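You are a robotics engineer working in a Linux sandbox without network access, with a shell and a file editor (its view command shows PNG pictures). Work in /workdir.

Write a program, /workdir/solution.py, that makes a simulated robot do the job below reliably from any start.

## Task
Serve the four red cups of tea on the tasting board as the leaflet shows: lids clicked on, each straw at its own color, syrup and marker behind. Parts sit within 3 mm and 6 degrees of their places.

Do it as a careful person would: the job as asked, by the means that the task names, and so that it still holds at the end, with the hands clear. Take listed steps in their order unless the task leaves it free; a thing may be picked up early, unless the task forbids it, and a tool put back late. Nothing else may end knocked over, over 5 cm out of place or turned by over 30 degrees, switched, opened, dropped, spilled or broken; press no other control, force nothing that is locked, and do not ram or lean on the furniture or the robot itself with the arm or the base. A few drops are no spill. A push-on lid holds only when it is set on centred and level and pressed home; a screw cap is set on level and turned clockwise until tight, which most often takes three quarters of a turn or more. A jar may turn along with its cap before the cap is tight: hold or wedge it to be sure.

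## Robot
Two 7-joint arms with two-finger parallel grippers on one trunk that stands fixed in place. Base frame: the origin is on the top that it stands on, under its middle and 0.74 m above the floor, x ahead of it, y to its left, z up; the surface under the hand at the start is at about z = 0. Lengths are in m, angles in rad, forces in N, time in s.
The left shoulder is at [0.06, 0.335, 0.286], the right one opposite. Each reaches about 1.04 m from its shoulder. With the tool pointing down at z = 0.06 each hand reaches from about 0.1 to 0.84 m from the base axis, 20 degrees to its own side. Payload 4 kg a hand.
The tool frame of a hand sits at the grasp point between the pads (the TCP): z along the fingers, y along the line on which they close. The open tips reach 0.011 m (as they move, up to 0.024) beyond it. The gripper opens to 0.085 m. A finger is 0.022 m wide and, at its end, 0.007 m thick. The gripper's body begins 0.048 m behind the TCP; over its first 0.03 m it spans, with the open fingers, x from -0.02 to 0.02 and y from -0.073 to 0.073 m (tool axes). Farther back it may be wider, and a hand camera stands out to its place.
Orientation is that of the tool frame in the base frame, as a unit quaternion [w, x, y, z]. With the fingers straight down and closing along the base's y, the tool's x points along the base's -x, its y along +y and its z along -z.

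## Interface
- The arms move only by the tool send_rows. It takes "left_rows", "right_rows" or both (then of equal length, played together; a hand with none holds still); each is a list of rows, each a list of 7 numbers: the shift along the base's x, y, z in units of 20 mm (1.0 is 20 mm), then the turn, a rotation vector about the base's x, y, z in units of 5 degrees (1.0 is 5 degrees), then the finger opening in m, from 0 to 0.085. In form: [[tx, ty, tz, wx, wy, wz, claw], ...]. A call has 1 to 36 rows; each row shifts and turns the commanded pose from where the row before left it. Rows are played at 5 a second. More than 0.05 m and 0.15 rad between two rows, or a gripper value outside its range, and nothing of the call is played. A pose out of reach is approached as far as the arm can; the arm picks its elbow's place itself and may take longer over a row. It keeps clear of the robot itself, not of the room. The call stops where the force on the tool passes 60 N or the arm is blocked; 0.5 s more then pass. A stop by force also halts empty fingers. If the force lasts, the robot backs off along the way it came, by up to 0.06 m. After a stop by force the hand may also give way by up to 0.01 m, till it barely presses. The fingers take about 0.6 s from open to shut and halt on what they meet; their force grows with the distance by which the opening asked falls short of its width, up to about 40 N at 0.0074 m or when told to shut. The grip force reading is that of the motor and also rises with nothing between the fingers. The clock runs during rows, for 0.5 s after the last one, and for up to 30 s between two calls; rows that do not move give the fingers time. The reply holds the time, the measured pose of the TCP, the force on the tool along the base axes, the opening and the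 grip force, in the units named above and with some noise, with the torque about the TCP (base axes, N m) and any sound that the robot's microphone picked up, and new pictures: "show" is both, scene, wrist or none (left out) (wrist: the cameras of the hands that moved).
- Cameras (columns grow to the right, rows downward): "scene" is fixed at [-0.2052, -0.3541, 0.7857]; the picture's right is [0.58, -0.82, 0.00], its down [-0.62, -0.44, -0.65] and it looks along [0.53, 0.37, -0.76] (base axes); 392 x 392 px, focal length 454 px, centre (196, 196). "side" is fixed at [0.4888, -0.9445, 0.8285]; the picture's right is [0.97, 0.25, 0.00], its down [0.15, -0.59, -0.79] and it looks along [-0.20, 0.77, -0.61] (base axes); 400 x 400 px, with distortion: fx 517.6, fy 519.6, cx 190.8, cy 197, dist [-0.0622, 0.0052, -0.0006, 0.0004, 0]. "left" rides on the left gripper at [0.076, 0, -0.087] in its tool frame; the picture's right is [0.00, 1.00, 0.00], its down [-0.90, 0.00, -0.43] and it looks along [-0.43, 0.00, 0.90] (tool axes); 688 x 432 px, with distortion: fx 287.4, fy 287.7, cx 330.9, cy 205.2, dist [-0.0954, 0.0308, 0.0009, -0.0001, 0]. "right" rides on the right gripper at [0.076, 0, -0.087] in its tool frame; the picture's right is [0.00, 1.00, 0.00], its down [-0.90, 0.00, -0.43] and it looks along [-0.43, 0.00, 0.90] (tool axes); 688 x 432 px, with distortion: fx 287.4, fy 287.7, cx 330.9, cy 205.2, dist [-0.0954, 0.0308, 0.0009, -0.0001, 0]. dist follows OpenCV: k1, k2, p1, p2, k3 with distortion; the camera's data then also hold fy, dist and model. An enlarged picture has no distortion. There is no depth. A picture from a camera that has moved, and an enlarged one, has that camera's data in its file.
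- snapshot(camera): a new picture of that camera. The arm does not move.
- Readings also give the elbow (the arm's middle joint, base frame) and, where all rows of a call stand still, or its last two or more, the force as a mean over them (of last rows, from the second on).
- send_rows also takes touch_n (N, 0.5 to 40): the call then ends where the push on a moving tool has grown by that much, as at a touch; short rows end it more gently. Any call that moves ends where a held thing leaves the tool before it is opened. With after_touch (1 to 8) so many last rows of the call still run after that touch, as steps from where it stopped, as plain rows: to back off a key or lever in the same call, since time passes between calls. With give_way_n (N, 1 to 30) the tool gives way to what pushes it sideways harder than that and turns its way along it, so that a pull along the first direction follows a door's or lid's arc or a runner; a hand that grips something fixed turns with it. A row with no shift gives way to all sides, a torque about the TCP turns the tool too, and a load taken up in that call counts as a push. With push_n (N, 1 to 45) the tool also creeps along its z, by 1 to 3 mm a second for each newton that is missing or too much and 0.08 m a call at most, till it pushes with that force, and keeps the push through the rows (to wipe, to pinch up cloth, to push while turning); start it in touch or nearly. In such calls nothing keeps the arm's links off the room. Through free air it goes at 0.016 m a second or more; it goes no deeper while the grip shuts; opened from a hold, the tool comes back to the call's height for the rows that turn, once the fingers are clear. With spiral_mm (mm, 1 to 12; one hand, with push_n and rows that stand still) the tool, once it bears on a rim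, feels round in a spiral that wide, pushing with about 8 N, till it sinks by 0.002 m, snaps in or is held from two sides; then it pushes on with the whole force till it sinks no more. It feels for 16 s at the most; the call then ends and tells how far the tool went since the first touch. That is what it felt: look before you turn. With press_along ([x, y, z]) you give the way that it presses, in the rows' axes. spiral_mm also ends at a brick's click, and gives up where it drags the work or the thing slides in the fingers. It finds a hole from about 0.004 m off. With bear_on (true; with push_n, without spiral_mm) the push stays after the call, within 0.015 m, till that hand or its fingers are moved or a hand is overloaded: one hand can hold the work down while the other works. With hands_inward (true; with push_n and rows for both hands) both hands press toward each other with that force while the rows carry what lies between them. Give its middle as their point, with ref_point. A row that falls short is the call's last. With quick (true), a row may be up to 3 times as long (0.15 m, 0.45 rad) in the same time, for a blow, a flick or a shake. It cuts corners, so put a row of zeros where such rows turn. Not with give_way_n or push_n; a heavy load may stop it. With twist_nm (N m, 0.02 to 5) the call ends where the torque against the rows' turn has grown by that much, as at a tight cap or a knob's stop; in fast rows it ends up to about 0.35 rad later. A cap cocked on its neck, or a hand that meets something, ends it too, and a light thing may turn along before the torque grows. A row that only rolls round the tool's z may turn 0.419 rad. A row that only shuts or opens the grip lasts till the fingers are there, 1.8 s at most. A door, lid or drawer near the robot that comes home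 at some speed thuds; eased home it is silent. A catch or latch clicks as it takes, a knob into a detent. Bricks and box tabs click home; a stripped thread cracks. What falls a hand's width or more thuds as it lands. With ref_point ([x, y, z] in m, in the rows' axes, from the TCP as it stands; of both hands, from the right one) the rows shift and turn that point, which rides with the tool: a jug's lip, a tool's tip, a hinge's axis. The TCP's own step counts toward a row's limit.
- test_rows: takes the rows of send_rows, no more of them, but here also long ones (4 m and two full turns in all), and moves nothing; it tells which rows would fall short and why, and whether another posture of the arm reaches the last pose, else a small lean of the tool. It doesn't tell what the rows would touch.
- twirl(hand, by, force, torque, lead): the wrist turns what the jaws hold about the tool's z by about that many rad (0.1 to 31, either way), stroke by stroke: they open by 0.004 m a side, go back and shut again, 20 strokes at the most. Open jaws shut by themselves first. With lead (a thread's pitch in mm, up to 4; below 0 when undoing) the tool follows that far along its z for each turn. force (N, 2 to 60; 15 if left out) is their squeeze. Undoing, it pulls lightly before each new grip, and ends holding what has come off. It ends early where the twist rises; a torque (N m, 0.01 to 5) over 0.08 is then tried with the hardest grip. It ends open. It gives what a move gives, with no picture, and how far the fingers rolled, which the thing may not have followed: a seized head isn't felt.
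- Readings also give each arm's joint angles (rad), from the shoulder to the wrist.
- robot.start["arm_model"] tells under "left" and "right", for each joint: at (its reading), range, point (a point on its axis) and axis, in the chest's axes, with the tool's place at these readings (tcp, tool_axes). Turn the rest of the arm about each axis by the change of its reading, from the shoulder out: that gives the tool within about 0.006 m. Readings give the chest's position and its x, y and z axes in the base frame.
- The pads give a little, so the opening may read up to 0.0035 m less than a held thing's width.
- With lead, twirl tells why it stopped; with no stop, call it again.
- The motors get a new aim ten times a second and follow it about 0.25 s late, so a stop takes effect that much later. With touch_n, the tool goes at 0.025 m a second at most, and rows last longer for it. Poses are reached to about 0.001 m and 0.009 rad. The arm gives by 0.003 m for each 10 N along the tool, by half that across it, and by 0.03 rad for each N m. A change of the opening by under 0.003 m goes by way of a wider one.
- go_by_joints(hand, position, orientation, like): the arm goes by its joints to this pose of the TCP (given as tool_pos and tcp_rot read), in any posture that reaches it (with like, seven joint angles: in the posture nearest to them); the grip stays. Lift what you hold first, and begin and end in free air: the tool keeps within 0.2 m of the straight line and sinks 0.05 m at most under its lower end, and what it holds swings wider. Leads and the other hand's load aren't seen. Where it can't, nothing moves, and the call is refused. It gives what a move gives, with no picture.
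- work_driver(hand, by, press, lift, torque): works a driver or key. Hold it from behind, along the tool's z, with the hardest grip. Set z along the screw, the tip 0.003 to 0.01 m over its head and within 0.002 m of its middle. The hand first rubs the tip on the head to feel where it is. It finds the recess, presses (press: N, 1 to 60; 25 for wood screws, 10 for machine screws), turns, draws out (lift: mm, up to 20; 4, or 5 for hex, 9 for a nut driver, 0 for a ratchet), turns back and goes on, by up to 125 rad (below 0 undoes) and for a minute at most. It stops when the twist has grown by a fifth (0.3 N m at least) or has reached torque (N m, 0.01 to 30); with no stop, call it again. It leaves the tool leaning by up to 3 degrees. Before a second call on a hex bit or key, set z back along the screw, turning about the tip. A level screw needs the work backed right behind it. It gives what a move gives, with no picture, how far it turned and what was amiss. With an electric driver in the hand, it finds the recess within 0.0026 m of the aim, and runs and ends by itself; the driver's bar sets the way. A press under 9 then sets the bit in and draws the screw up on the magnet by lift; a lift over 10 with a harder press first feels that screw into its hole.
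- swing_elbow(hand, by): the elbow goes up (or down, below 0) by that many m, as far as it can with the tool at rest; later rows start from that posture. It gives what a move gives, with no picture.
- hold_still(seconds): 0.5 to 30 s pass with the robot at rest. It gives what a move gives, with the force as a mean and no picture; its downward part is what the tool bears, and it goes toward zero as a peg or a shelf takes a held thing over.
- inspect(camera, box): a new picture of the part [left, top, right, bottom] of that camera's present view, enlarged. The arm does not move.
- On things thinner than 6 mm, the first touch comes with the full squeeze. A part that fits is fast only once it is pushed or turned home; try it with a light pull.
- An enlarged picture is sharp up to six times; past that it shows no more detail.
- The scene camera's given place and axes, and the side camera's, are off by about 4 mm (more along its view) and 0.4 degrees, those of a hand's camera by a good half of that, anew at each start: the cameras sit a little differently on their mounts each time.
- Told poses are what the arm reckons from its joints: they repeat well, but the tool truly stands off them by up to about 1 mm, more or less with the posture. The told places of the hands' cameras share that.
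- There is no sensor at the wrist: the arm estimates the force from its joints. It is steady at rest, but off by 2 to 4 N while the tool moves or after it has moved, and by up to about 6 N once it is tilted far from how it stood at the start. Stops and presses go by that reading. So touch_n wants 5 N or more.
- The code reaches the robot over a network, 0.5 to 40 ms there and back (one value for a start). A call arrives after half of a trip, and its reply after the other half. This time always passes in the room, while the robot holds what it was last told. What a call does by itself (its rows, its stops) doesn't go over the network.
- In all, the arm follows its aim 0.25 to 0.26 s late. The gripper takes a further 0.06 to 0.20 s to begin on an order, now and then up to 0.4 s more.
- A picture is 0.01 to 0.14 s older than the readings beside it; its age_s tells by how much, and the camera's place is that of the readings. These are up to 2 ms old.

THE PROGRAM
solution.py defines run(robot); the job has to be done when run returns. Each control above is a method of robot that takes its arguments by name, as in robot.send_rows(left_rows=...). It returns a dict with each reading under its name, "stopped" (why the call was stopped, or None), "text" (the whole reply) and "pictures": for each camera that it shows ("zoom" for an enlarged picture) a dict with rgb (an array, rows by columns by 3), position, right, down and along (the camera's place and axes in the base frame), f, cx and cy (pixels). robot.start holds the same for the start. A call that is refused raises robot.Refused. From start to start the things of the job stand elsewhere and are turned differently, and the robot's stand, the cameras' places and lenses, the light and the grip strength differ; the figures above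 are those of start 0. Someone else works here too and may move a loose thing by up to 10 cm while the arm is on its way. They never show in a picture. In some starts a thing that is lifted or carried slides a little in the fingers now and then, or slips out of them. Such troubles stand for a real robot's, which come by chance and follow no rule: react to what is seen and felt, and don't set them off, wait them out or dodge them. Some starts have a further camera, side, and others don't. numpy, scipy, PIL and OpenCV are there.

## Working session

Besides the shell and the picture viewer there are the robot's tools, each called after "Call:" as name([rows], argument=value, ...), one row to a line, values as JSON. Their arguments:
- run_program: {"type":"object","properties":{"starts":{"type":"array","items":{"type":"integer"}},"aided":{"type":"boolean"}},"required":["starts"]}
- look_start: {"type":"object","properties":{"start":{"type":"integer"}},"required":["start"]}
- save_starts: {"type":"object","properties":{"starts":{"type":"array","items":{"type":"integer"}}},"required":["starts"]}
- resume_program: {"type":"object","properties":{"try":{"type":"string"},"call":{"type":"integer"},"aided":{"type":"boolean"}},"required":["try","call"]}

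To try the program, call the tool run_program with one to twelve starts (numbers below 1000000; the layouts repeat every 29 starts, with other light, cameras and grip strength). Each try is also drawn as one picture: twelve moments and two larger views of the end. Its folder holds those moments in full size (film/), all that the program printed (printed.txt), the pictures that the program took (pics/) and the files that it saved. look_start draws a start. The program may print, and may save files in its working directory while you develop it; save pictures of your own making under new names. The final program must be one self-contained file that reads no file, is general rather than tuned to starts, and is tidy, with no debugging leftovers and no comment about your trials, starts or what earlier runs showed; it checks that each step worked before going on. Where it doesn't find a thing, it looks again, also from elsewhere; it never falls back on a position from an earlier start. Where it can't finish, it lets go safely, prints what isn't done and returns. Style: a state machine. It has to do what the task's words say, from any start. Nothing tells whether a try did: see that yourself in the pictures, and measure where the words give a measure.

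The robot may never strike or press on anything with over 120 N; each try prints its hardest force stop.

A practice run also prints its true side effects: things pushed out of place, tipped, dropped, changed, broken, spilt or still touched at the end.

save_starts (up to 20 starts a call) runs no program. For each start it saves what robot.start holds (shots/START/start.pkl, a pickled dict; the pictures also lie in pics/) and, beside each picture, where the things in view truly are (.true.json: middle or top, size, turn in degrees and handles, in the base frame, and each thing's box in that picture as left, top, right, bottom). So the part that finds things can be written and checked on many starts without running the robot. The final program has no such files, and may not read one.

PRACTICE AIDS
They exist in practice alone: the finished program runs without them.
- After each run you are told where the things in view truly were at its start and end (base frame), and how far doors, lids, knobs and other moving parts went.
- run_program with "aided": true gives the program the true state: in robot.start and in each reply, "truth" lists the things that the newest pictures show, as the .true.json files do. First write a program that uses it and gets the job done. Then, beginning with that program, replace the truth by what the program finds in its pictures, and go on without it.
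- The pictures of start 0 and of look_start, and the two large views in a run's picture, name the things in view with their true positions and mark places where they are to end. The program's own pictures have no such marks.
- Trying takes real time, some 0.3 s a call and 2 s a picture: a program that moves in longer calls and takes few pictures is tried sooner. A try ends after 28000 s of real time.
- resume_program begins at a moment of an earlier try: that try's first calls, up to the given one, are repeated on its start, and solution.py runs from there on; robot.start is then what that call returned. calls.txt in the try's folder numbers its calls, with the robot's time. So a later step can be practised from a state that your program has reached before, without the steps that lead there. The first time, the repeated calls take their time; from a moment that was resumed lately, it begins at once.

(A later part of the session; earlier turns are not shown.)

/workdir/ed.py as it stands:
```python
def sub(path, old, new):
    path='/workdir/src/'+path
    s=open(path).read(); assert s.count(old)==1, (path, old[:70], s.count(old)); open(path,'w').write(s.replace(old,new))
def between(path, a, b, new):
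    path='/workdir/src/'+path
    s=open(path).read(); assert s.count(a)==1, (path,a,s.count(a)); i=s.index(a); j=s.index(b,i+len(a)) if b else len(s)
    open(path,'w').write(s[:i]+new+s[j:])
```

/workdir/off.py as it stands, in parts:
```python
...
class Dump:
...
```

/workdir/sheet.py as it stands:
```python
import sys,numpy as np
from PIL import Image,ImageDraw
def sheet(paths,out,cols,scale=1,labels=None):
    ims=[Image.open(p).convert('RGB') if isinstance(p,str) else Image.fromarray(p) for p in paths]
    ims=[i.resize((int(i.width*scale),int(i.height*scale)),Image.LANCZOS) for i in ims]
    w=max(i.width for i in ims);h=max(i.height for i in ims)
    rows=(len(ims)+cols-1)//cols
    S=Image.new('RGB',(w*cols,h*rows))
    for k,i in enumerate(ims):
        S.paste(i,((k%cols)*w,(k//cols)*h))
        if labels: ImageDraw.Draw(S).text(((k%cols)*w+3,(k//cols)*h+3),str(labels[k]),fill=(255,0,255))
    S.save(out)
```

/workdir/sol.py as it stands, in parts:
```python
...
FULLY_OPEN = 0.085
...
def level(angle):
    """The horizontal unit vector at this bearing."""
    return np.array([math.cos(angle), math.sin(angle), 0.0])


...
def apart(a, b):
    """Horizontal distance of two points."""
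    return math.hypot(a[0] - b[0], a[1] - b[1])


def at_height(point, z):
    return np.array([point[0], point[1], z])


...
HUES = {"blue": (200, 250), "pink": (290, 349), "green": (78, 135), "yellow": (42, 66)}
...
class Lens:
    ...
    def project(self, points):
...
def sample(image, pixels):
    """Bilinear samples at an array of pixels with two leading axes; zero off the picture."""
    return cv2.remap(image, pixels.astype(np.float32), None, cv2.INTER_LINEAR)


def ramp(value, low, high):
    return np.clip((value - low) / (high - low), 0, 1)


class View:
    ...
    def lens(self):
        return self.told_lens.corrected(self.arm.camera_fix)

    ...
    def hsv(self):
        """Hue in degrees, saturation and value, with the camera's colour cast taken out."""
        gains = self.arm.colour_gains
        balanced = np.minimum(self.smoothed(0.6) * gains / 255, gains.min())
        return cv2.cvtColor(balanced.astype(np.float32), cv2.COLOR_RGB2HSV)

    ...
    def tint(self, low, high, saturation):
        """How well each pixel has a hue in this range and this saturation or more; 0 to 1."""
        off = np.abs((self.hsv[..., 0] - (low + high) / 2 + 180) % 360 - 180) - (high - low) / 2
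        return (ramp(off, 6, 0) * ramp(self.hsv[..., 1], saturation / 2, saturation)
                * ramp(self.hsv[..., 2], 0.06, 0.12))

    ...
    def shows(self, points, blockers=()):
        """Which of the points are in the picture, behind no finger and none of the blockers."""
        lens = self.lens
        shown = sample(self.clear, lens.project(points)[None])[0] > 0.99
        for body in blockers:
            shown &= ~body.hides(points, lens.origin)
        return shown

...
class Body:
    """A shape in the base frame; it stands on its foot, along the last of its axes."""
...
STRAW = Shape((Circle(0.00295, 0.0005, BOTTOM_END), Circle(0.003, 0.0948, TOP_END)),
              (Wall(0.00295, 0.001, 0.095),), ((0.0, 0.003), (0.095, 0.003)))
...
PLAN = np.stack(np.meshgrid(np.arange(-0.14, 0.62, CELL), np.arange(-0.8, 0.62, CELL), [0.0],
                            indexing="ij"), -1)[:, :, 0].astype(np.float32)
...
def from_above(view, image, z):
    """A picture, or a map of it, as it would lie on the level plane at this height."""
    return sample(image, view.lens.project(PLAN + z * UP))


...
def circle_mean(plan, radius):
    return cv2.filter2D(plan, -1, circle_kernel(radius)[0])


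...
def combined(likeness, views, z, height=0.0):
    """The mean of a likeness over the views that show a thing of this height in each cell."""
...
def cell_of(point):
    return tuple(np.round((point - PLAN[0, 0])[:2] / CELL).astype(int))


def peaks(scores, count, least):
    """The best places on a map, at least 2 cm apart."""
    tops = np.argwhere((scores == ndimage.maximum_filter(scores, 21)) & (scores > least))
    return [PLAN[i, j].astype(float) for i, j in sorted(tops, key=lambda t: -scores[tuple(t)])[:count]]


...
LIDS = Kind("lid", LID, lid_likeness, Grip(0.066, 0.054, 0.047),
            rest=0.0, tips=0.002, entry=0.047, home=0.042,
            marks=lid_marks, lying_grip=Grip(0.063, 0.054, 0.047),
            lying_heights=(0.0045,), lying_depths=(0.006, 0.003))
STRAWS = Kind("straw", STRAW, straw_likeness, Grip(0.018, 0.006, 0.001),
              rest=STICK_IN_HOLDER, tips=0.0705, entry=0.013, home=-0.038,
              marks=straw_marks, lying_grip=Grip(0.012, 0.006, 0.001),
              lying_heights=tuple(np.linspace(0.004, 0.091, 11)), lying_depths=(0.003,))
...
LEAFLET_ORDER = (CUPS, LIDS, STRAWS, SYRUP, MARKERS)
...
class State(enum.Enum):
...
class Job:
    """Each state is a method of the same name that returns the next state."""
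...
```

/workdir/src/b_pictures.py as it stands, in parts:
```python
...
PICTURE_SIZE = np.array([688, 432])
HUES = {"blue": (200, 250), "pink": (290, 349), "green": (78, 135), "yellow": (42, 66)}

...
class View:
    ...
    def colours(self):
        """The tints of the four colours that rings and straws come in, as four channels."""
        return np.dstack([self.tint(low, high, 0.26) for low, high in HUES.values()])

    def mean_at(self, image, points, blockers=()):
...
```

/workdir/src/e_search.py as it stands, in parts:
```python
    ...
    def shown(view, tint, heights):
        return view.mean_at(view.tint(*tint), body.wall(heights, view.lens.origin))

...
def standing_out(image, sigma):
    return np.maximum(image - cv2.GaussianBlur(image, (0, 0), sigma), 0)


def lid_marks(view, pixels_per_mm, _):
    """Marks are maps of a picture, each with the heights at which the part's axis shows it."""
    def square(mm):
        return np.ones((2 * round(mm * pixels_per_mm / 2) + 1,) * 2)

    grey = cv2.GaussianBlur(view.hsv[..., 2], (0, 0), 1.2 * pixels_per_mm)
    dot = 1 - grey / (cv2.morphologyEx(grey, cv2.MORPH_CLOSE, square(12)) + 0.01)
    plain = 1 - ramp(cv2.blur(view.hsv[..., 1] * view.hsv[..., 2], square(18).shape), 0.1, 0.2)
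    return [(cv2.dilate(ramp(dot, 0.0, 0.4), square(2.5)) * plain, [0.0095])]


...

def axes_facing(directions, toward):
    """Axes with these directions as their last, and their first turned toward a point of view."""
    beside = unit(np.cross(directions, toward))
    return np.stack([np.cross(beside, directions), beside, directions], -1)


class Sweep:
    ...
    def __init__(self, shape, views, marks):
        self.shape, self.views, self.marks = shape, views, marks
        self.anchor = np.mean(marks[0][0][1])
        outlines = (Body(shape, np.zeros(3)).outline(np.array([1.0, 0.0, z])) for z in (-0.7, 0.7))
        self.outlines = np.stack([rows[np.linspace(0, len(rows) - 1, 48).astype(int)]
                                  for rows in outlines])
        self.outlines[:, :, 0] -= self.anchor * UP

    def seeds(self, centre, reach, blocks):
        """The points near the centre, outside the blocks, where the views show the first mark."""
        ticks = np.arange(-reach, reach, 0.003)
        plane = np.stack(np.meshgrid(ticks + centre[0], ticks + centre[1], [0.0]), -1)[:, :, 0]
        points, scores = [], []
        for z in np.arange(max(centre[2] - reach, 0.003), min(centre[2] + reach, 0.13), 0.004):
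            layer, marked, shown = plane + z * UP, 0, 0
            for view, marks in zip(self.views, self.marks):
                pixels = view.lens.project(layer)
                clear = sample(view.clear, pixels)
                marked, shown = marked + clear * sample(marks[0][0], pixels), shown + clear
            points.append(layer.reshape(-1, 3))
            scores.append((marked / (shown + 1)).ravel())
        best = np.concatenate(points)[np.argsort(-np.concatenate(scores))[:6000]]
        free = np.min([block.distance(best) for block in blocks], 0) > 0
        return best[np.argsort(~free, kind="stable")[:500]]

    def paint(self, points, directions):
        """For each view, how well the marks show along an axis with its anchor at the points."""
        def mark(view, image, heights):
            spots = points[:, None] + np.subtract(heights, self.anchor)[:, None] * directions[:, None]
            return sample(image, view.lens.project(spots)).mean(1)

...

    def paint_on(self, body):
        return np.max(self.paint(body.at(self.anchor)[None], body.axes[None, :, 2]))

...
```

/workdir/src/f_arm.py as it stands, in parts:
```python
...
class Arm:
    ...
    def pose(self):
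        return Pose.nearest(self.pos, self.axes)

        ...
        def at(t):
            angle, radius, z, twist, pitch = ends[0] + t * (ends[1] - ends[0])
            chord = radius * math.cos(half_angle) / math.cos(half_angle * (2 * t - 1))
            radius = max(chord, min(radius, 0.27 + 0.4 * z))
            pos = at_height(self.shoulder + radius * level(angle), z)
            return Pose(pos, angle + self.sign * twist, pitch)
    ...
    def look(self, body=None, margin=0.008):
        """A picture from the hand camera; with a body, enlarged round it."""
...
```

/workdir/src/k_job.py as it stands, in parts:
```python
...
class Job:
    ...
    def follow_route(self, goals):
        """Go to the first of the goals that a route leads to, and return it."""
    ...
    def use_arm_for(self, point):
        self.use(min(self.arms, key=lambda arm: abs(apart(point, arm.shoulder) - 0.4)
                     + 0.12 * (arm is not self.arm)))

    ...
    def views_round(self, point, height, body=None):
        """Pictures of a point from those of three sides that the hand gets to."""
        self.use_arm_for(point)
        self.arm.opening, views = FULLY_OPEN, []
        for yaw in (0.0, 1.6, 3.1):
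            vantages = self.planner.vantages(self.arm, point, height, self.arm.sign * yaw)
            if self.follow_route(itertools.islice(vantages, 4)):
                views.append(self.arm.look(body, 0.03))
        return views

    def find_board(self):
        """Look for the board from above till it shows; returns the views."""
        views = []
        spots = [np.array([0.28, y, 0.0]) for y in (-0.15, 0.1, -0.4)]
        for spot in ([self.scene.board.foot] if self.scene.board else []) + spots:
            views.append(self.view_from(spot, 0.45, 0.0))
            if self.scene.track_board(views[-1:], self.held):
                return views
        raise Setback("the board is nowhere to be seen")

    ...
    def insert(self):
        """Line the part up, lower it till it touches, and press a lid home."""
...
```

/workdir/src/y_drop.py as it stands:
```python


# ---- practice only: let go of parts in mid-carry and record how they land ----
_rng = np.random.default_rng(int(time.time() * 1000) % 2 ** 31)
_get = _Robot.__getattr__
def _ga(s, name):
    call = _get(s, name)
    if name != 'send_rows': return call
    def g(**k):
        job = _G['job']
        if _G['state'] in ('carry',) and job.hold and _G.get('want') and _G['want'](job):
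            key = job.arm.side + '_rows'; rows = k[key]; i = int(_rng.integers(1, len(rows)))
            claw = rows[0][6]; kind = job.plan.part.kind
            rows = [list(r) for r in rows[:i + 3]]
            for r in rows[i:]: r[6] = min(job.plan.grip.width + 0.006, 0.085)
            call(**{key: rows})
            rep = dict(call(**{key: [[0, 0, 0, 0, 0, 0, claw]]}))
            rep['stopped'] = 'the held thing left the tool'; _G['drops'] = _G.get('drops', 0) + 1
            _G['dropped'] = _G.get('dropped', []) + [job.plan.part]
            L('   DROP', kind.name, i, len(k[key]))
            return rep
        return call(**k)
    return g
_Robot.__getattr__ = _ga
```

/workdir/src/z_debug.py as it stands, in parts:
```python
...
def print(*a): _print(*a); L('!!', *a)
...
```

View /workdir/a.png

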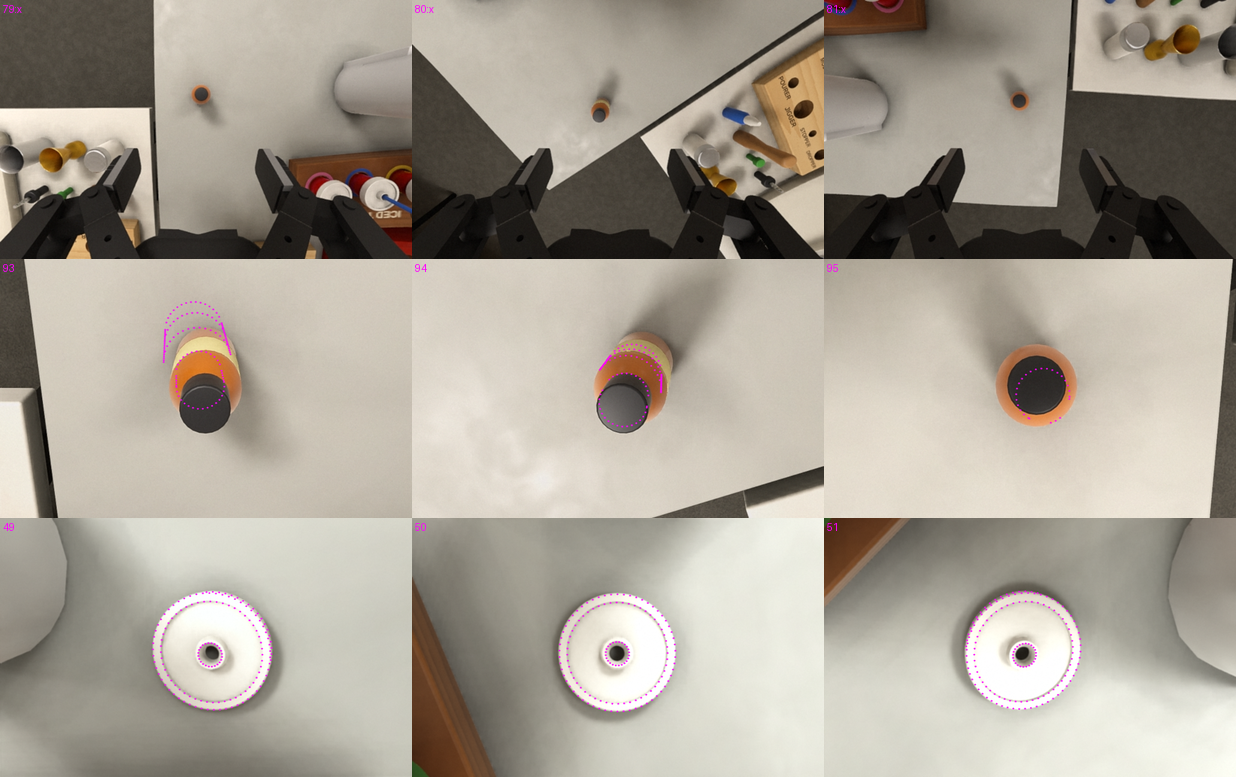

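```bash
cd /workdir && python3 - <<'EOF'
import sys; sys.path.insert(0,'/workdir')
from ed import *
between('e_search.py','def lid_marks(','def axes_facing','''class Mark(NamedTuple):
    """A map of a picture, and where on a part it should be high: up the axis, and out from it."""
    image: np.ndarray
    heights: tuple
    radius: float = 0.0


def lid_marks(view, pixels_per_mm, _):
    def square(mm):
        return np.ones((2 * round(mm * pixels_per_mm / 2) + 1,) * 2)

    grey = cv2.GaussianBlur(view.hsv[..., 2], (0, 0), 1.2 * pixels_per_mm)
    dot = 1 - grey / (cv2.morphologyEx(grey, cv2.MORPH_CLOSE, square(12)) + 0.01)
    plain = 1 - ramp(cv2.blur(view.hsv[..., 1] * view.hsv[..., 2], square(18).shape), 0.1, 0.2)
    return [Mark(cv2.dilate(ramp(dot, 0.0, 0.4), square(2.5)) * plain, (0.0095,))]


def straw_marks(view, pixels_per_mm, colour):
    streak = standing_out(view.tint(*HUES[colour], 0.26), 7 * pixels_per_mm)
    return [Mark(ramp(streak, 0.0, 0.4), tuple(np.linspace(0.004, 0.091, 9)))]


def bottle_marks(view, *_):
    brown, light = view.tint(12, 36, 0.6), ramp(view.hsv[..., 2], 0.3, 0.5)
    return [Mark(view.tint(36, 75, 0.14) * light, (0.03, 0.039), 0.013),
            Mark(brown, (0.012, 0.052), 0.012), Mark((1 - light) * (1 - brown), (0.07,))]


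def marker_marks(view, pixels_per_mm, _):
    return [Mark(standing_out(view.tint(12, 30, 0.75), 20 * pixels_per_mm), (0.084, 0.094)),
            Mark(view.tint(20, 50, 0.2), (0.01, 0.035, 0.06))]


''')
sub('e_search.py','self.anchor = np.mean(marks[0][0][1])','self.anchor = np.mean(marks[0][0].heights)')
sub('e_search.py','sample(marks[0][0], pixels)','sample(marks[0].image, pixels)')
between('e_search.py','        def mark(view, image, heights):','    def paint_on','''        def shown(lens, mark):
            facing = axes_facing(directions, lens.origin - points)[..., 0]
            spots = ((points + mark.radius * facing)[:, None]
                     + np.subtract(mark.heights, self.anchor)[:, None] * directions[:, None])
            return sample(mark.image, lens.project(spots)).mean(1)

        return [np.prod([shown(view.lens, mark) for mark in marks], 0) ** (1 / len(marks))
                for view, marks in zip(self.views, self.marks)]

''')
between('k_job.py','        """Pictures of a point from those','    def find_board','''        """Pictures of a point from above and from three sides, as far as the hand gets there."""
        self.use_arm_for(point)
        self.arm.opening, views = FULLY_OPEN, []
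        for turn, aside in ((0.0, 0.4), (1.0, 0.0), (2.0, 0.4), (4.0, 0.4)):
            yaw = self.arm.sign * turn
            vantages = self.planner.vantages(self.arm, point - aside * height * level(yaw), height, yaw)
            if self.follow_route(itertools.islice(vantages, 4)):
                views.append(self.arm.look(body, 0.03))
        return views

''')
EOF
cat > t12.py <<'EOF'
from off import *
import glob
for run in sorted(glob.glob('runs/02[147]_*')):
    D=Dump(run[5:]); out=[]
    for f in D.fits:
        if f[0]=='approach' and f[1]=='straw' and f[5]>0.4:
            v=D.view(f[2][0]); b=Body(STRAW,f[3],f[4]); h=sample(v.hsv,v.lens.project(np.linspace(b.at(.03),b.at(.09),12))[None])[0]
            hue=(np.median((h[:,0]+90)%360)-90)%360 if np.median(h[:,0])<20 or np.median(h[:,0])>280 else np.median(h[:,0])
            out.append((int(hue),round(float(np.median(h[:,1])),2),v.side[0]))
    print(run[5:],sorted(out))
EOF
./build.sh src/z_debug.py; python3 t12.py
```

```text
021_start10 [(43, 0.82, 'r'), (90, 0.59, 'r'), (228, 0.5, 'r'), (336, 0.46, 'l')]
021_start11 [(60, 0.53, 'l'), (86, 0.58, 'r'), (233, 0.4, 'r'), (352, 0.44, 'r')]
021_start12 [(64, 0.49, 'l'), (90, 0.59, 'r'), (230, 0.47, 'r'), (336, 0.43, 'l')]
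021_start13 [(56, 0.61, 'r'), (89, 0.59, 'r'), (231, 0.44, 'r'), (348, 0.47, 'r')]
021_start14 [(47, 0.83, 'l'), (93, 0.58, 'r'), (228, 0.49, 'r'), (336, 0.44, 'l')]
021_start15 [(42, 0.79, 'r'), (93, 0.59, 'r'), (227, 0.5, 'r'), (344, 0.49, 'r')]
021_start16 [(44, 0.78, 'r'), (88, 0.57, 'r'), (230, 0.46, 'r'), (332, 0.42, 'r')]
021_start17 [(51, 0.73, 'l'), (94, 0.61, 'r'), (228, 0.5, 'r'), (341, 0.42, 'l')]
021_start18 [(50, 0.78, 'l'), (99, 0.56, 'l'), (232, 0.4, 'l'), (337, 0.45, 'l')]
021_start19 [(43, 0.8, 'r'), (92, 0.59, 'r'), (229, 0.47, 'r'), (346, 0.49, 'r')]
024_start12 [(103, 0.55, 'l'), (230, 0.45, 'l'), (327, 0.36, 'l')]
024_start4 [(48, 0.81, 'l'), (99, 0.59, 'l'), (228, 0.52, 'r'), (341, 0.48, 'l')]
024_start5 [(41, 0.66, 'r'), (81, 0.53, 'r'), (358, 0.38, 'r')]
027_start22 [(42, 0.58, 'r'), (84, 0.54, 'r'), (235, 0.32, 'r'), (352, 0.44, 'r')]
027_start5 [(41, 0.65, 'r'), (80, 0.53, 'r'), (238, 0.31, 'r'), (358, 0.38, 'r')]
```

```bash
cd /workdir && cat > t13.py <<'EOF'
from off import *
import glob
for run in sorted(glob.glob('runs/02[17]_*')):
    D=Dump(run[5:]); out={}
    b=[f for f in D.fits if f[1]=='ring' and f[5]>0.4]
    rings=[f[3] for f in b][:4]
    for side in 'rl':
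        vs=[D.view(n) for n in range(9) if D.d['views'][n]['side'][0]==side][-3:]
        row=[]
        for r in rings:
            pts=np.array([r+0.024*level(a) for a in np.arange(0,6.28,.2)])
            h=np.concatenate([sample(v.hsv,v.lens.project(pts)[None])[0][v.shows(pts)] for v in vs])
            row.append((int((np.median((h[:,0]-20)%360)+20)),round(float(np.median(h[:,1])),2)))
        out[side]=sorted(row)
    print(run[5:],out)
EOF
python3 t13.py
```

```text
021_start10 {'r': [(47, 0.73), (108, 0.51), (224, 0.59), (334, 0.44)], 'l': [(48, 0.71), (108, 0.49), (224, 0.6), (333, 0.43)]}
021_start11 {'r': [(54, 0.58), (110, 0.5), (224, 0.57), (336, 0.42)], 'l': [(60, 0.49), (111, 0.49), (221, 0.6), (329, 0.42)]}
021_start12 {'r': [(52, 0.7), (111, 0.52), (223, 0.61), (321, 0.33)], 'l': [(53, 0.63), (104, 0.49), (224, 0.59), (316, 0.3)]}
021_start13 {'r': [(50, 0.65), (101, 0.51), (227, 0.52), (332, 0.38)], 'l': [(56, 0.54), (108, 0.48), (224, 0.57), (323, 0.34)]}
021_start14 {'r': [(52, 0.68), (110, 0.49), (229, 0.47), (332, 0.36)], 'l': [(51, 0.6), (95, 0.46), (222, 0.6), (320, 0.34)]}
021_start15 {'r': [(46, 0.74), (112, 0.52), (224, 0.63), (333, 0.46)], 'l': [(47, 0.73), (113, 0.51), (223, 0.63), (332, 0.46)]}
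021_start16 {'r': [(55, 0.61), (113, 0.5), (224, 0.55), (320, 0.31)], 'l': [(60, 0.52), (109, 0.48), (216, 0.54), (299, 0.16)]}
021_start17 {'r': [(48, 0.72), (111, 0.52), (224, 0.61), (332, 0.42)], 'l': [(56, 0.62), (112, 0.48), (223, 0.59), (327, 0.39)]}
021_start18 {'r': [(47, 0.73), (109, 0.51), (224, 0.61), (331, 0.43)], 'l': [(49, 0.69), (112, 0.5), (223, 0.6), (328, 0.4)]}
021_start19 {'r': [(47, 0.7), (109, 0.53), (228, 0.51), (329, 0.38)], 'l': [(50, 0.69), (102, 0.5), (223, 0.61), (325, 0.36)]}
027_start22 {'r': [(48, 0.74), (108, 0.53), (224, 0.62), (332, 0.41)], 'l': [(51, 0.66), (111, 0.51), (222, 0.63), (325, 0.38)]}
027_start5 {'r': [(45, 0.72), (104, 0.49), (224, 0.61), (332, 0.42)], 'l': [(48, 0.73), (110, 0.51), (223, 0.62), (323, 0.38)]}
```

```bash
cd /workdir && nproc && cat > t14.py <<'EOF'
from off import *
import glob, sys
from multiprocessing import Pool
def one(run):
    D=Dump(run[5:]); vs=[D.view(n) for n in range(len(D.d['views'])) if D.d['views'][n]['state']=='survey']
    T={}
    for v in vs:
        for t in v.truth:
            if 'straw' in t['name'] or 'marker' in t['name']: T[t['name']+str(round(t['centre'][1],2))]=t
    mk=[t for t in T.values() if 'marker' in t['name']][0]['centre']; st=[t['centre'] for t in T.values() if 'straw' in t['name']]
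    res=[]
    for hi,cap in ((349,0),(356,1),(362,1)):
        def lk(view,z):
            im=view.tint(290,hi,0.26)*(ramp(view.hsv[...,1],0.72,0.58) if cap else 1)
            column = np.stack([from_above(view, im, z + h) for h in np.linspace(0.029, 0.091, 5)])
            column = 0.5 * (column.mean(0) + column.min(0))
            return column - circle_mean(column, 0.008)
        sc=combined(lk,vs,STRAWS.rest,STRAW.height)[...,0]
        sc[np.linalg.norm(PLAN-at_height(mk,0),axis=2)>0.26]=0
        pk=peaks(sc,8,0.02)
        good=[sc[cell_of(p)] for p in pk if min(apart(p,s) for s in st)<0.008]; bad=[sc[cell_of(p)] for p in pk if min(apart(p,s) for s in st)>=0.008]
        res.append('%.2f/%.2f/%.2f'%(max(good+[0]),sorted(good+[0,0])[-2],max(bad+[0])))
    return run[5:],res
if __name__=='__main__':
    with Pool(4) as p:
        for r in p.map(one,sorted(glob.glob('runs/02[0-3]_*')+glob.glob('runs/027_*'))): print(*r)
EOF
python3 t14.py
```

```text
2
020_start1 ['0.57/0.00/0.37', '0.67/0.00/0.37', '0.72/0.00/0.37']
020_start10 ['0.52/0.00/0.22', '0.74/0.00/0.22', '0.91/0.00/0.21']
020_start2 ['0.57/0.00/0.35', '0.84/0.00/0.34', '0.88/0.00/0.36']
020_start4 ['0.53/0.00/0.31', '0.85/0.00/0.31', '0.89/0.00/0.32']
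020_start6 ['0.41/0.00/0.31', '0.75/0.00/0.37', '0.85/0.00/0.36']
020_start7 ['0.41/0.00/0.32', '0.78/0.00/0.31', '0.86/0.00/0.31']
020_start8 ['0.47/0.00/0.27', '0.86/0.00/0.34', '0.89/0.00/0.35']
020_start9 ['0.66/0.00/0.30', '0.87/0.00/0.29', '0.87/0.00/0.29']
021_start10 ['0.37/0.00/0.24', '0.71/0.00/0.25', '0.82/0.00/0.24']
021_start11 ['0.70/0.00/0.13', '0.80/0.00/0.14', '0.84/0.00/0.13']
021_start12 ['0.51/0.00/0.24', '0.71/0.00/0.27', '0.86/0.00/0.31']
021_start13 ['0.33/0.00/0.27', '0.80/0.00/0.29', '0.87/0.00/0.29']
021_start14 ['0.28/0.00/0.26', '0.72/0.00/0.25', '0.87/0.00/0.28']
021_start15 ['0.53/0.00/0.27', '0.83/0.00/0.27', '0.87/0.00/0.28']
021_start16 ['0.71/0.00/0.32', '0.88/0.00/0.31', '0.89/0.00/0.35']
021_start17 ['0.45/0.00/0.28', '0.81/0.00/0.31', '0.89/0.00/0.32']
021_start18 ['0.54/0.00/0.34', '0.84/0.00/0.35', '0.89/0.00/0.35']
021_start19 ['0.44/0.00/0.32', '0.81/0.00/0.32', '0.88/0.00/0.34']
022_start20 ['0.53/0.00/0.33', '0.83/0.00/0.35', '0.89/0.00/0.35']
022_start21 ['0.55/0.00/0.32', '0.80/0.00/0.34', '0.87/0.00/0.36']
022_start23 ['0.40/0.00/0.27', '0.70/0.00/0.27', '0.87/0.00/0.26']
022_start24 ['0.57/0.00/0.36', '0.80/0.00/0.37', '0.84/0.00/0.36']
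023_start22 ['0.39/0.00/0.40', '0.48/0.00/0.39', '0.57/0.00/0.40']
023_start25 ['0.47/0.00/0.30', '0.73/0.00/0.33', '0.81/0.00/0.35']
023_start26 ['0.46/0.00/0.40', '0.85/0.00/0.41', '0.90/0.00/0.41']
023_start27 ['0.51/0.00/0.36', '0.76/0.00/0.37', '0.86/0.00/0.38']
027_start22 ['0.52/0.00/0.40', '0.60/0.00/0.40', '0.77/0.00/0.39']
027_start5 ['0.48/0.00/0.25', '0.66/0.00/0.27', '0.76/0.00/0.37']
```

```bash
cd /workdir && python3 - <<'EOF'
import sys; sys.path.insert(0,'/workdir')
from ed import *
sub('b_pictures.py','HUES = {"blue": (200, 250), "pink": (290, 349), "green": (78, 135), "yellow": (42, 66)}',
 'HUES = {"blue": (200, 268), "pink": (290, 362), "green": (75, 135), "yellow": (42, 66)}')
sub('b_pictures.py','''        return np.dstack([self.tint(low, high, 0.26) for low, high in HUES.values()])
''','''        tints = {name: self.tint(low, high, 0.26) for name, (low, high) in HUES.items()}
        tints["pink"] *= ramp(self.hsv[..., 1], 0.72, 0.58)
        return np.dstack(list(tints.values()))
''')
sub('e_search.py','standing_out(view.tint(*HUES[colour], 0.26), 7 * pixels_per_mm)','standing_out(view.colours[..., list(HUES).index(colour)], 7 * pixels_per_mm)')
EOF
cat > src/w_lids.py <<'EOF'
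_G['want'] = lambda job: job.plan.part.kind is LIDS and _G.get('dropped', []).count(job.plan.part) < 1
LEAFLET_ORDER_ALL = LEAFLET_ORDER
_choose = Job.choose
def _ch(self):
    r = _choose(self)
    return State.FINISH if r is State.APPROACH and self.plan.part.kind is STRAWS else r
Job.choose = _ch
MOST_SETBACKS = 30
EOF
cat > sm.sh <<'EOF'
#!/bin/bash
# sm.sh RUN : the recovery story of a run
grep -E "DROP|SET_DOWN|sight|OFFER|TAKE|NUDGE|!!|REFUSED|Traceback|Error|APPROACH.*lean (0\.[1-9]|[1-9])|leant|limit" runs/$1/log.txt | grep -v "not done" | tr -d ',' | sed -E 's/  */ /g; s/; the commanded pose.*//; s/stopped in row [0-9]+ \([a-z]+ hand\)://' | cut -c1-${2:-150}
EOF
chmod +x sm.sh; ./build.sh src/z_debug.py src/y_drop.py src/w_lids.py
```

```text
(no output)
```

Call:
run_program(starts=[20,23,28], aided=true)

```text
start 20: the program ran to its end; ended at 792 s after 491 calls; force stops 0; side effects: none; picture: runs/028_start20/film.png
truly, at the start (base frame, m): tasting board middle [0.242, 0.003, 0.016], turned -95.0 degrees; sample cup middle [0.385, 0.217, 0.049], turned -90.0 degrees; reusable straw middle [0.395, -0.18, 0.055], turned -90.0 degrees; sample cup middle [0.385, 0.142, 0.049], turned -90.0 degrees; reusable straw middle [0.395, -0.108, 0.055], turned -90.0 degrees; sample cup middle [0.385, 0.067, 0.049], turned -90.0 degrees; reusable straw middle [0.395, -0.216, 0.055], turned -90.0 degrees; sample cup middle [0.385, -0.008, 0.049], turned -90.0 degrees; reusable straw middle [0.395, -0.144, 0.055], turned -90.0 degrees; syrup bottle middle [0.263, -0.293, 0.038], turned 117.0 degrees; order marker middle [0.395, -0.252, 0.057], turned -90.0 degrees; cup lid middle [0.103, -0.183, 0.007], turned -95.0 degrees; cup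 lid middle [0.116, 0.237, 0.007], turned -81.0 degrees; cup lid middle [0.296, -0.208, 0.007], turned -111.0 degrees; cup lid middle [0.279, 0.25, 0.007], turned 132.0 degrees; leaflet middle [0.559, -0.048, 0.133], turned -90.0 degrees
truly, at the end (base frame, m): tasting board middle [0.242, 0.003, 0.016], turned -95.0 degrees; sample cup middle [0.224, 0.117, 0.043], turned 155.0 degrees; reusable straw middle [0.395, -0.18, 0.055], turned -90.0 degrees; sample cup middle [0.219, 0.044, 0.043], turned -91.0 degrees; reusable straw middle [0.395, -0.108, 0.055], turned -90.0 degrees; sample cup middle [0.213, -0.034, 0.043], turned -151.0 degrees; reusable straw middle [0.395, -0.216, 0.055], turned -90.0 degrees; sample cup middle [0.208, -0.107, 0.043], turned -45.0 degrees; reusable straw middle [0.395, -0.144, 0.055], turned -90.0 degrees; syrup bottle middle [0.263, -0.293, 0.038], turned 117.0 degrees; order marker middle [0.395, -0.252, 0.057], turned -90.0 degrees; cup lid middle [0.208, -0.107, 0.068], turned -26.0 degrees; cup lid middle [0.219, 0.044, 0.068], turned -28.0 degrees; cup lid middle [0.213, -0.034, 0.068], turned -88.0 degrees; cup lid middle [0.224, 0.117, 0.068], turned 119.0 degrees; bearing bridge middle [0.235, 0.525, 0.112], turned -90.0 degrees
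carry: the left arm stopped: the held thing left the tool
carry: the left arm stopped: the held thing left the tool
take: it found no way there; nothing moved
carry: the right arm stopped: the held thing left the tool
carry: the right arm stopped: the held thing left the tool
not done: the syrup bottle
not done: the marker
not done: the green straw
not done: the yellow straw
not done: the blue straw
not done: the pink straw
searches 5
calls 491 views 105 clock 792.3 cpu 125 setbacks 5

start 23: the program ran to its end; ended at 666 s after 438 calls; force stops 0; side effects: none; picture: runs/028_start23/film.png
truly, at the start (base frame, m): tasting board middle [0.317, -0.035, 0.016], turned -87.0 degrees; sample cup middle [0.435, 0.167, 0.049], turned -90.0 degrees; reusable straw middle [0.445, -0.23, 0.055], turned -90.0 degrees; sample cup middle [0.435, 0.092, 0.049], turned -90.0 degrees; reusable straw middle [0.445, -0.158, 0.055], turned -90.0 degrees; sample cup middle [0.435, 0.017, 0.049], turned -90.0 degrees; reusable straw middle [0.445, -0.266, 0.055], turned -90.0 degrees; sample cup middle [0.435, -0.058, 0.049], turned -90.0 degrees; reusable straw middle [0.445, -0.194, 0.055], turned -90.0 degrees; syrup bottle middle [0.181, -0.165, 0.038], turned 163.0 degrees; order marker middle [0.445, -0.302, 0.057], turned -90.0 degrees; cup lid middle [0.177, -0.282, 0.007], turned -86.0 degrees; cup lid middle [0.16, 0.128, 0.007], turned -91.0 degrees; cup lid middle [0.291, -0.309, 0.007], turned -126.0 degrees; cup lid middle [0.253, 0.208, 0.007], turned 71.0 degrees; leaflet middle [0.58, 0.029, 0.133], turned -91.0 degrees
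truly, at the end (base frame, m): tasting board middle [0.317, -0.035, 0.016], turned -87.0 degrees; sample cup middle [0.286, 0.076, 0.043], turned -43.0 degrees; reusable straw middle [0.445, -0.23, 0.055], turned -90.0 degrees; sample cup middle [0.289, 0.002, 0.043], turned -90.0 degrees; reusable straw middle [0.445, -0.158, 0.055], turned -90.0 degrees; sample cup middle [0.292, -0.072, 0.043], turned -93.0 degrees; reusable straw middle [0.445, -0.266, 0.055], turned -90.0 degrees; sample cup middle [0.298, -0.149, 0.043], turned -151.0 degrees; reusable straw middle [0.445, -0.194, 0.055], turned -90.0 degrees; syrup bottle middle [0.181, -0.165, 0.038], turned 163.0 degrees; order marker middle [0.445, -0.302, 0.057], turned -90.0 degrees; cup lid middle [0.298, -0.149, 0.068], turned -32.0 degrees; cup lid middle [0.289, 0.002, 0.068], turned -15.0 degrees; cup lid middle [0.351, -0.115, 0.039], turned -178.0 degrees; cup lid middle [0.286, 0.076, 0.068], turned 29.0 degrees; thumb knob middle [0.285, 0.531, 0.123], turned -90.0 degrees
carry: the left arm stopped: the held thing left the tool
carry: the right arm stopped: the held thing left the tool
carry: the right arm stopped: the held thing left the tool
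carry: the left arm stopped: the held thing left the tool
insert: the lid at blue stopped 0.0074 m short
insert: the lid has left the fingers
not done: the syrup bottle
not done: the marker
not done: the green straw
not done: the yellow straw
not done: the lid at blue
not done: the blue straw
not done: the pink straw
searches 5
calls 438 views 99 clock 666.4 cpu 125 setbacks 6

start 28: the program ran to its end; ended at 1315 s after 763 calls; force stops 0; side effects: none; picture: runs/028_start28/film.png
truly, at the start (base frame, m): tasting board middle [0.246, 0.017, 0.016], turned -82.0 degrees; sample cup middle [0.385, 0.218, 0.049], turned -90.0 degrees; reusable straw middle [0.395, -0.18, 0.055], turned -90.0 degrees; sample cup middle [0.385, 0.143, 0.049], turned -90.0 degrees; reusable straw middle [0.395, -0.108, 0.055], turned -90.0 degrees; sample cup middle [0.385, 0.068, 0.049], turned -90.0 degrees; reusable straw middle [0.395, -0.216, 0.055], turned -90.0 degrees; sample cup middle [0.385, -0.007, 0.049], turned -90.0 degrees; reusable straw middle [0.395, -0.144, 0.055], turned -90.0 degrees; syrup bottle middle [0.328, -0.341, 0.038], turned -46.0 degrees; order marker middle [0.395, -0.252, 0.057], turned -90.0 degrees; cup lid middle [0.071, -0.137, 0.007], turned -107.0 degrees; cup lid middle [0.198, 0.239, 0.007], turned -9.0 degrees; cup lid middle [0.287, -0.258, 0.007], turned -76.0 degrees; cup lid middle [0.28, 0.25, 0.007], turned -91.0 degrees; leaflet middle [0.552, -0.091, 0.133], turned -89.0 degrees
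truly, at the end (base frame, m): tasting board middle [0.247, 0.007, 0.016], turned -82.0 degrees; sample cup middle [0.203, 0.112, 0.047], turned 150.0 degrees; reusable straw middle [0.395, -0.18, 0.055], turned -90.0 degrees; sample cup middle [0.217, 0.042, 0.043], turned -94.0 degrees; reusable straw middle [0.395, -0.108, 0.055], turned -90.0 degrees; sample cup middle [0.228, -0.034, 0.043], turned -93.0 degrees; reusable straw middle [0.395, -0.216, 0.055], turned -90.0 degrees; sample cup middle [0.237, -0.108, 0.043], turned -150.0 degrees; reusable straw middle [0.395, -0.144, 0.055], turned -90.0 degrees; syrup bottle middle [0.328, -0.341, 0.038], turned -46.0 degrees; order marker middle [0.395, -0.252, 0.057], turned -90.0 degrees; cup lid middle [0.097, 0.098, 0.007], turned 165.0 degrees; cup lid middle [0.228, -0.034, 0.068], turned 20.0 degrees; cup lid middle [0.265, -0.06, 0.039], turned -100.0 degrees; cup lid middle [0.235, 0.218, 0.007], turned 146.0 degrees; thumb knob middle [0.235, 0.581, 0.123], turned -90.0 degrees
carry: the left arm stopped: the held thing left the tool
carry: the left arm stopped: the held thing left the tool
insert: the lid at pink stopped 0.0060 m short
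insert: the lid at pink did not click
insert: the right arm stopped: stopped in row 4 (right hand): the held thing left the tool; the commanded pose is now the measured one
offer: it found no way there; nothing moved
offer: it found no way there; nothing moved
offer: it found no way there; nothing moved
offer: it found no way there; nothing moved
offer: it found no way there; nothing moved
offer: it found no way there; nothing moved
offer: it found no way there; nothing moved
offer: it found no way there; nothing moved
carry: the right arm stopped: the held thing left the tool
carry: the right arm stopped: the held thing left the tool
a lid is nowhere to be seen
carry: the lid has left the fingers
grasp: the fingers closed to 0.0602 m on the lid
not done: the syrup bottle
not done: the marker
not done: the lid at green
not done: the green straw
not done: the lid at yellow
not done: the yellow straw
not done: the blue straw
not done: the lid at pink
not done: the pink straw
searches 9
calls 763 views 162 clock 1315.1 cpu 240 setbacks 17
```

```bash
cd /workdir && for s in 20 23 28; do echo "== $s"; ./sm.sh 028_start$s 135 | grep -v "sight 0.2 .* 0\.[0-5]"; done
```

```text
== 20
 208.9 DROP lid 17 27
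 208.9 !! carry: the left arm stopped: the held thing left the tool
 245.1 sight 0.05 lid [35 36 37 38] 0.59 [313.7 -146.6 23.0] lean 44 true [314.0 -147.0 24.0] tilt 44 err [-0.3 0.4 -1.0]
 266.8 APPROACH the lid at blue right cost 5.0 yaw 2.83 slant 0.52 h 0.008 [309.4 -145.2 18.3] lean 0.77
 341.9 DROP lid 7 20
 341.9 !! carry: the left arm stopped: the held thing left the tool
 355.2 sight 0.2 lid [46 47 48 49] 0.73 [219.4 42.2 35.0] lean 3 true [213.0 -34.0 68.0] tilt 0 err [6.4 76.2 -33.0]
 355.2 sight 0.2 lid [46 47 48 49] 0.73 [131.5 -110.3 7.7] lean 167 true [131.0 -111.0 7.0] tilt 180 err [0.5 0.7 0.7]
 380.3 sight 0.05 lid [50 51 52 53] 0.34 [218.5 44.5 51.0] lean 162 true [213.0 -34.0 68.0] tilt 0 err [5.5 78.5 -17.0]
 403.6 sight 0.05 lid [54 55 56 57] 0.68 [131.1 -110.4 5.0] lean 178 true [131.0 -111.0 7.0] tilt 180 err [0.1 0.6 -2.0]
 403.6 APPROACH the lid at pink left cost 6.8 yaw 0.0 slant -3.11 h 0.01 [130.9 -110.5 11.5] lean 3.11
 432.6 sight 0.2 lid [59 60 61 62] 0.66 [215.9 46.0 40.6] lean 2 true [213.0 -34.0 68.0] tilt 0 err [2.9 80.0 -27.4]
 457.7 sight 0.05 lid [63 64 65 66] 0.7 [124.9 -52.1 5.4] lean 178 true [125.0 -53.0 7.0] tilt 180 err [-0.1 0.9 -1.6]
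 471.1 APPROACH the lid at pink right cost 8.7 yaw 2.88 slant 2.88 h 0.004 [124.8 -52.2 11.9] lean 3.11
 484.1 OFFER
 501.9 TAKE
 531.0 #321 REFUSED go_by_joints it found no way there; nothing moved
 531.0 !! take: it found no way there; nothing moved
 609.8 DROP lid 6 14
 609.8 !! carry: the right arm stopped: the held thing left the tool
 645.7 sight 0.05 lid [81 82 83 84] 0.8 [274.6 199.3 6.3] lean 1 true [273.0 199.0 7.0] tilt 0 err [1.6 0.3 -0.7]
 670.1 DROP lid 5 20
 670.1 !! carry: the right arm stopped: the held thing left the tool
 685.3 sight 0.2 lid [87 88 89 90] 0.71 [131.8 213.6 2.2] lean 178 true [130.0 212.0 7.0] tilt 0 err [1.8 1.6 -4.8]
 711.8 sight 0.05 lid [91 92 93 94] 0.77 [131.9 213.3 6.1] lean 1 true [130.0 212.0 7.0] tilt 0 err [1.9 1.3 -0.9]
== 23
 178.3 DROP lid 14 15
 178.3 !! carry: the left arm stopped: the held thing left the tool
 215.4 sight 0.05 lid [35 36 37 38] 0.67 [325.8 -101.3 54.5] lean 42 true [326.0 -101.0 55.0] tilt 42 err [-0.2 -0.3 -0.5]
 257.9 DROP lid 2 33
 257.9 !! carry: the right arm stopped: the held thing left the tool
 270.9 sight 0.2 lid [41 42 43 44] 0.75 [160.0 100.7 10.8] lean 177 true [161.0 99.0 7.0] tilt 0 err [-1.0 1.7 3.8]
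 295.9 sight 0.05 lid [45 46 47 48] 0.74 [160.2 100.5 5.6] lean 0 true [161.0 99.0 7.0] tilt 0 err [-0.8 1.5 -1.4]
 321.1 DROP lid 2 23
 321.1 !! carry: the right arm stopped: the held thing left the tool
 335.6 sight 0.2 lid [51 52 53 54] 0.74 [250.9 209.0 11.3] lean 178 true [251.0 208.0 7.0] tilt 0 err [-0.1 1.0 4.3]
 335.6 sight 0.2 lid [51 52 53 54] 0.61 [288.0 3.8 34.9] lean 177 true [326.0 -101.0 55.0] tilt 42 err [-38.0 104.8 -20.1]
 358.4 sight 0.05 lid [55 56 57 58] 0.71 [251.0 208.9 5.7] lean 1 true [251.0 208.0 7.0] tilt 0 err [-0.0 0.9 -1.3]
 435.4 DROP lid 12 17
 435.4 !! carry: the left arm stopped: the held thing left the tool
 454.3 sight 0.2 lid [66 67 68 69] 0.61 [292.2 -143.0 52.1] lean 177 true [292.0 -142.0 71.0] tilt 11 err [0.2 -1.0 -18.9]
 480.1 sight 0.05 lid [70 71 72 73] 0.76 [291.8 -141.9 69.9] lean 11 true [292.0 -142.0 71.0] tilt 11 err [-0.2 0.1 -1.1]
 500.6 APPROACH the lid at blue right cost 2.0 yaw 4.19 slant 0.15 h 0.004 [292.6 -142.8 63.5] lean 0.19
 520.0 !! insert: the lid at blue stopped 0.0074 m short
 530.3 !! insert: the lid has left the fingers
 545.5 sight 0.2 lid [81 82 83 84] 0.76 [288.9 -70.3 66.8] lean 174 true [289.0 -72.0 71.0] tilt 6 err [-0.1 1.7 -4.2]
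 545.5 sight 0.2 lid [81 82 83 84] 0.73 [351.0 -113.3 38.4] lean 1 true [351.0 -115.0 39.0] tilt 0 err [-0.0 1.7 -0.6]
 571.2 sight 0.05 lid [85 86 87 88] 0.76 [288.5 -70.4 70.2] lean 6 true [289.0 -72.0 71.0] tilt 6 err [-0.5 1.6 -0.8]
 571.2 APPROACH the lid at pink right cost 5.5 yaw 5.5 slant 0.15 h 0.004 [289.2 -70.4 63.7] lean 0.11
== 28
 221.2 DROP lid 14 15
 221.2 !! carry: the left arm stopped: the held thing left the tool
 258.7 sight 0.05 lid [35 36 37 38] 0.56 [265.0 -50.3 54.0] lean 40 true [265.0 -50.0 54.0] tilt 41 err [-0.0 -0.3 -0.0]
 286.3 DROP lid 16 20
 286.3 !! carry: the left arm stopped: the held thing left the tool
 300.6 sight 0.2 lid [41 42 43 44] 0.61 [190.8 203.2 40.2] lean 3 true [198.0 239.0 7.0] tilt 0 err [-7.2 -35.8 33.2]
 323.4 sight 0.05 lid [45 46 47 48] 0.58 [235.2 -65.9 75.7] lean 8 true [235.0 -66.0 76.0] tilt 9 err [0.2 0.1 -0.3]
 341.7 APPROACH the lid at pink right cost 3.7 yaw 0.0 slant 0.0 h 0.002 [235.1 -64.9 69.3] lean 0.15
 365.9 !! insert: the lid at pink stopped 0.0060 m short
 389.2 !! insert: the lid at pink did not click
 394.0 !! insert: the right arm stopped:  the held thing left the tool
 411.4 sight 0.2 lid [57 58 59 60] 0.66 [206.1 50.7 39.6] lean 175 true [265.0 -50.0 54.0] tilt 41 err [-58.9 100.7 -14.4]
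 411.4 sight 0.2 lid [57 58 59 60] 0.66 [131.8 -99.6 8.1] lean 171 true [132.0 -98.0 7.0] tilt 180 err [-0.2 -1.6 1.1]
 433.8 sight 0.05 lid [61 62 63 64] 0.41 [216.0 49.3 52.1] lean 162 true [265.0 -50.0 54.0] tilt 41 err [-49.0 99.3 -1.9]
 456.1 sight 0.05 lid [65 66 67 68] 0.65 [132.4 -99.2 5.9] lean 178 true [132.0 -98.0 7.0] tilt 180 err [0.4 -1.2 -1.1]
 477.5 APPROACH the lid at pink left cost 6.7 yaw 0.0 slant -3.11 h 0.01 [132.2 -99.4 12.4] lean 3.1
 492.8 OFFER
 497.6 #319 REFUSED go_by_joints it found no way there; nothing moved
 497.6 !! offer: it found no way there; nothing moved
 498.7 OFFER
 499.9 #323 REFUSED go_by_joints it found no way there; nothing moved
 499.9 !! offer: it found no way there; nothing moved
 501.0 OFFER
 502.1 #327 REFUSED go_by_joints it found no way there; nothing moved
 502.1 !! offer: it found no way there; nothing moved
 503.3 OFFER
 504.4 #331 REFUSED go_by_joints it found no way there; nothing moved
 504.4 !! offer: it found no way there; nothing moved
 505.6 SET_DOWN
 526.9 sight 0.2 lid [71 72 73 74] 0.72 [140.5 -100.3 6.4] lean 180 true [139.0 -100.0 7.0] tilt 180 err [1.5 -0.3 -0.6]
 552.2 sight 0.05 lid [75 76 77 78] 0.57 [140.5 -100.1 6.4] lean 180 true [139.0 -100.0 7.0] tilt 180 err [1.5 -0.1 -0.6]
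 571.9 APPROACH the lid at pink right cost 12.5 yaw 0.26 slant -2.89 h 0.008 [140.5 -100.1 12.9] lean 3.14
 585.4 OFFER
 590.3 #378 REFUSED go_by_joints it found no way there; nothing moved
 590.3 !! offer: it found no way there; nothing moved
 591.5 OFFER
 592.6 #382 REFUSED go_by_joints it found no way there; nothing moved
 592.6 !! offer: it found no way there; nothing moved
 593.7 OFFER
 594.9 #386 REFUSED go_by_joints it found no way there; nothing moved
 594.9 !! offer: it found no way there; nothing moved
 596.0 OFFER
 597.2 #390 REFUSED go_by_joints it found no way there; nothing moved
 597.2 !! offer: it found no way there; nothing moved
 598.3 SET_DOWN
 633.8 sight 0.2 lid [81 82 83 84] 0.7 [97.4 96.7 6.8] lean 179 true [97.0 98.0 7.0] tilt 180 err [0.4 -1.3 -0.2]
 667.3 sight 0.05 lid [85 86 87 88] 0.66 [97.4 96.7 6.1] lean 180 true [97.0 98.0 7.0] tilt 180 err [0.4 -1.3 -0.9]
 703.9 DROP lid 25 33
 703.9 !! carry: the right arm stopped: the held thing left the tool
 723.7 sight 0.2 lid [91 92 93 94] 0.72 [245.1 147.6 38.5] lean 0 true [244.0 149.0 39.0] tilt 0 err [1.1 -1.4 -0.5]
 752.8 sight 0.05 lid [95 96 97 98] 0.68 [245.1 147.7 38.3] lean 0 true [244.0 149.0 39.0] tilt 0 err [1.1 -1.3 -0.7]
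 782.6 DROP lid 9 23
 782.6 !! carry: the right arm stopped: the held thing left the tool
 803.6 sight 0.2 lid [101 102 103 104] 0.67 [216.5 50.0 38.0] lean 1 true [244.0 148.0 39.0] tilt 0 err [-27.5 -98.0 -1.0]
 832.3 sight 0.05 lid [105 106 107 108] 0.39 [216.3 49.2 55.1] lean 16 true [244.0 148.0 39.0] tilt 0 err [-27.7 -98.8 16.1]
 933.0 sight 0.05 lid [117 118 119 120] 0.39 [241.6 178.7 24.4] lean 112 true [241.0 182.0 27.0] tilt 68 err [0.6 -3.3 -2.6]
 965.9 sight 0.05 lid [121 122 123 124] 0.15 [314.1 469.7 6.3] lean 103 true [241.0 182.0 27.0] tilt 68 err [73.1 287.7 -20.7]
1069.2 sight 0.05 lid [133 134 135 136] 0.31 [236.8 -98.3 34.7] lean 4 true [265.0 -50.0 54.0] tilt 41 err [-28.2 -48.3 -19.3]
1069.2 !! a lid is nowhere to be seen
1112.6 !! carry: the lid has left the fingers
1160.6 sight 0.05 lid [143 144 145 146] 0.51 [242.9 147.0 37.8] lean 0 true [243.0 147.0 39.0] tilt 0 err [-0.1 -0.0 -1.2]
1208.9 !! grasp: the fingers closed to 0.0602 m on the lid
1223.2 sight 0.2 lid [149 150 151 152] 0.73 [247.1 141.1 38.5] lean 1 true [246.0 143.0 39.0] tilt 0 err [1.1 -1.9 -0.5]
1223.2 sight 0.2 lid [149 150 151 152] 0.72 [235.8 216.1 8.7] lean 171 true [235.0 218.0 7.0] tilt 180 err [0.8 -1.9 1.7]
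1223.2 sight 0.2 lid [149 150 151 152] 0.68 [217.9 39.9 34.7] lean 179 true [246.0 143.0 39.0] tilt 0 err [-28.1 -103.1 -4.3]
1245.8 sight 0.05 lid [153 154 155 156] 0.67 [246.9 141.0 38.4] lean 1 true [246.0 143.0 39.0] tilt 0 err [0.9 -2.0 -0.6]
```

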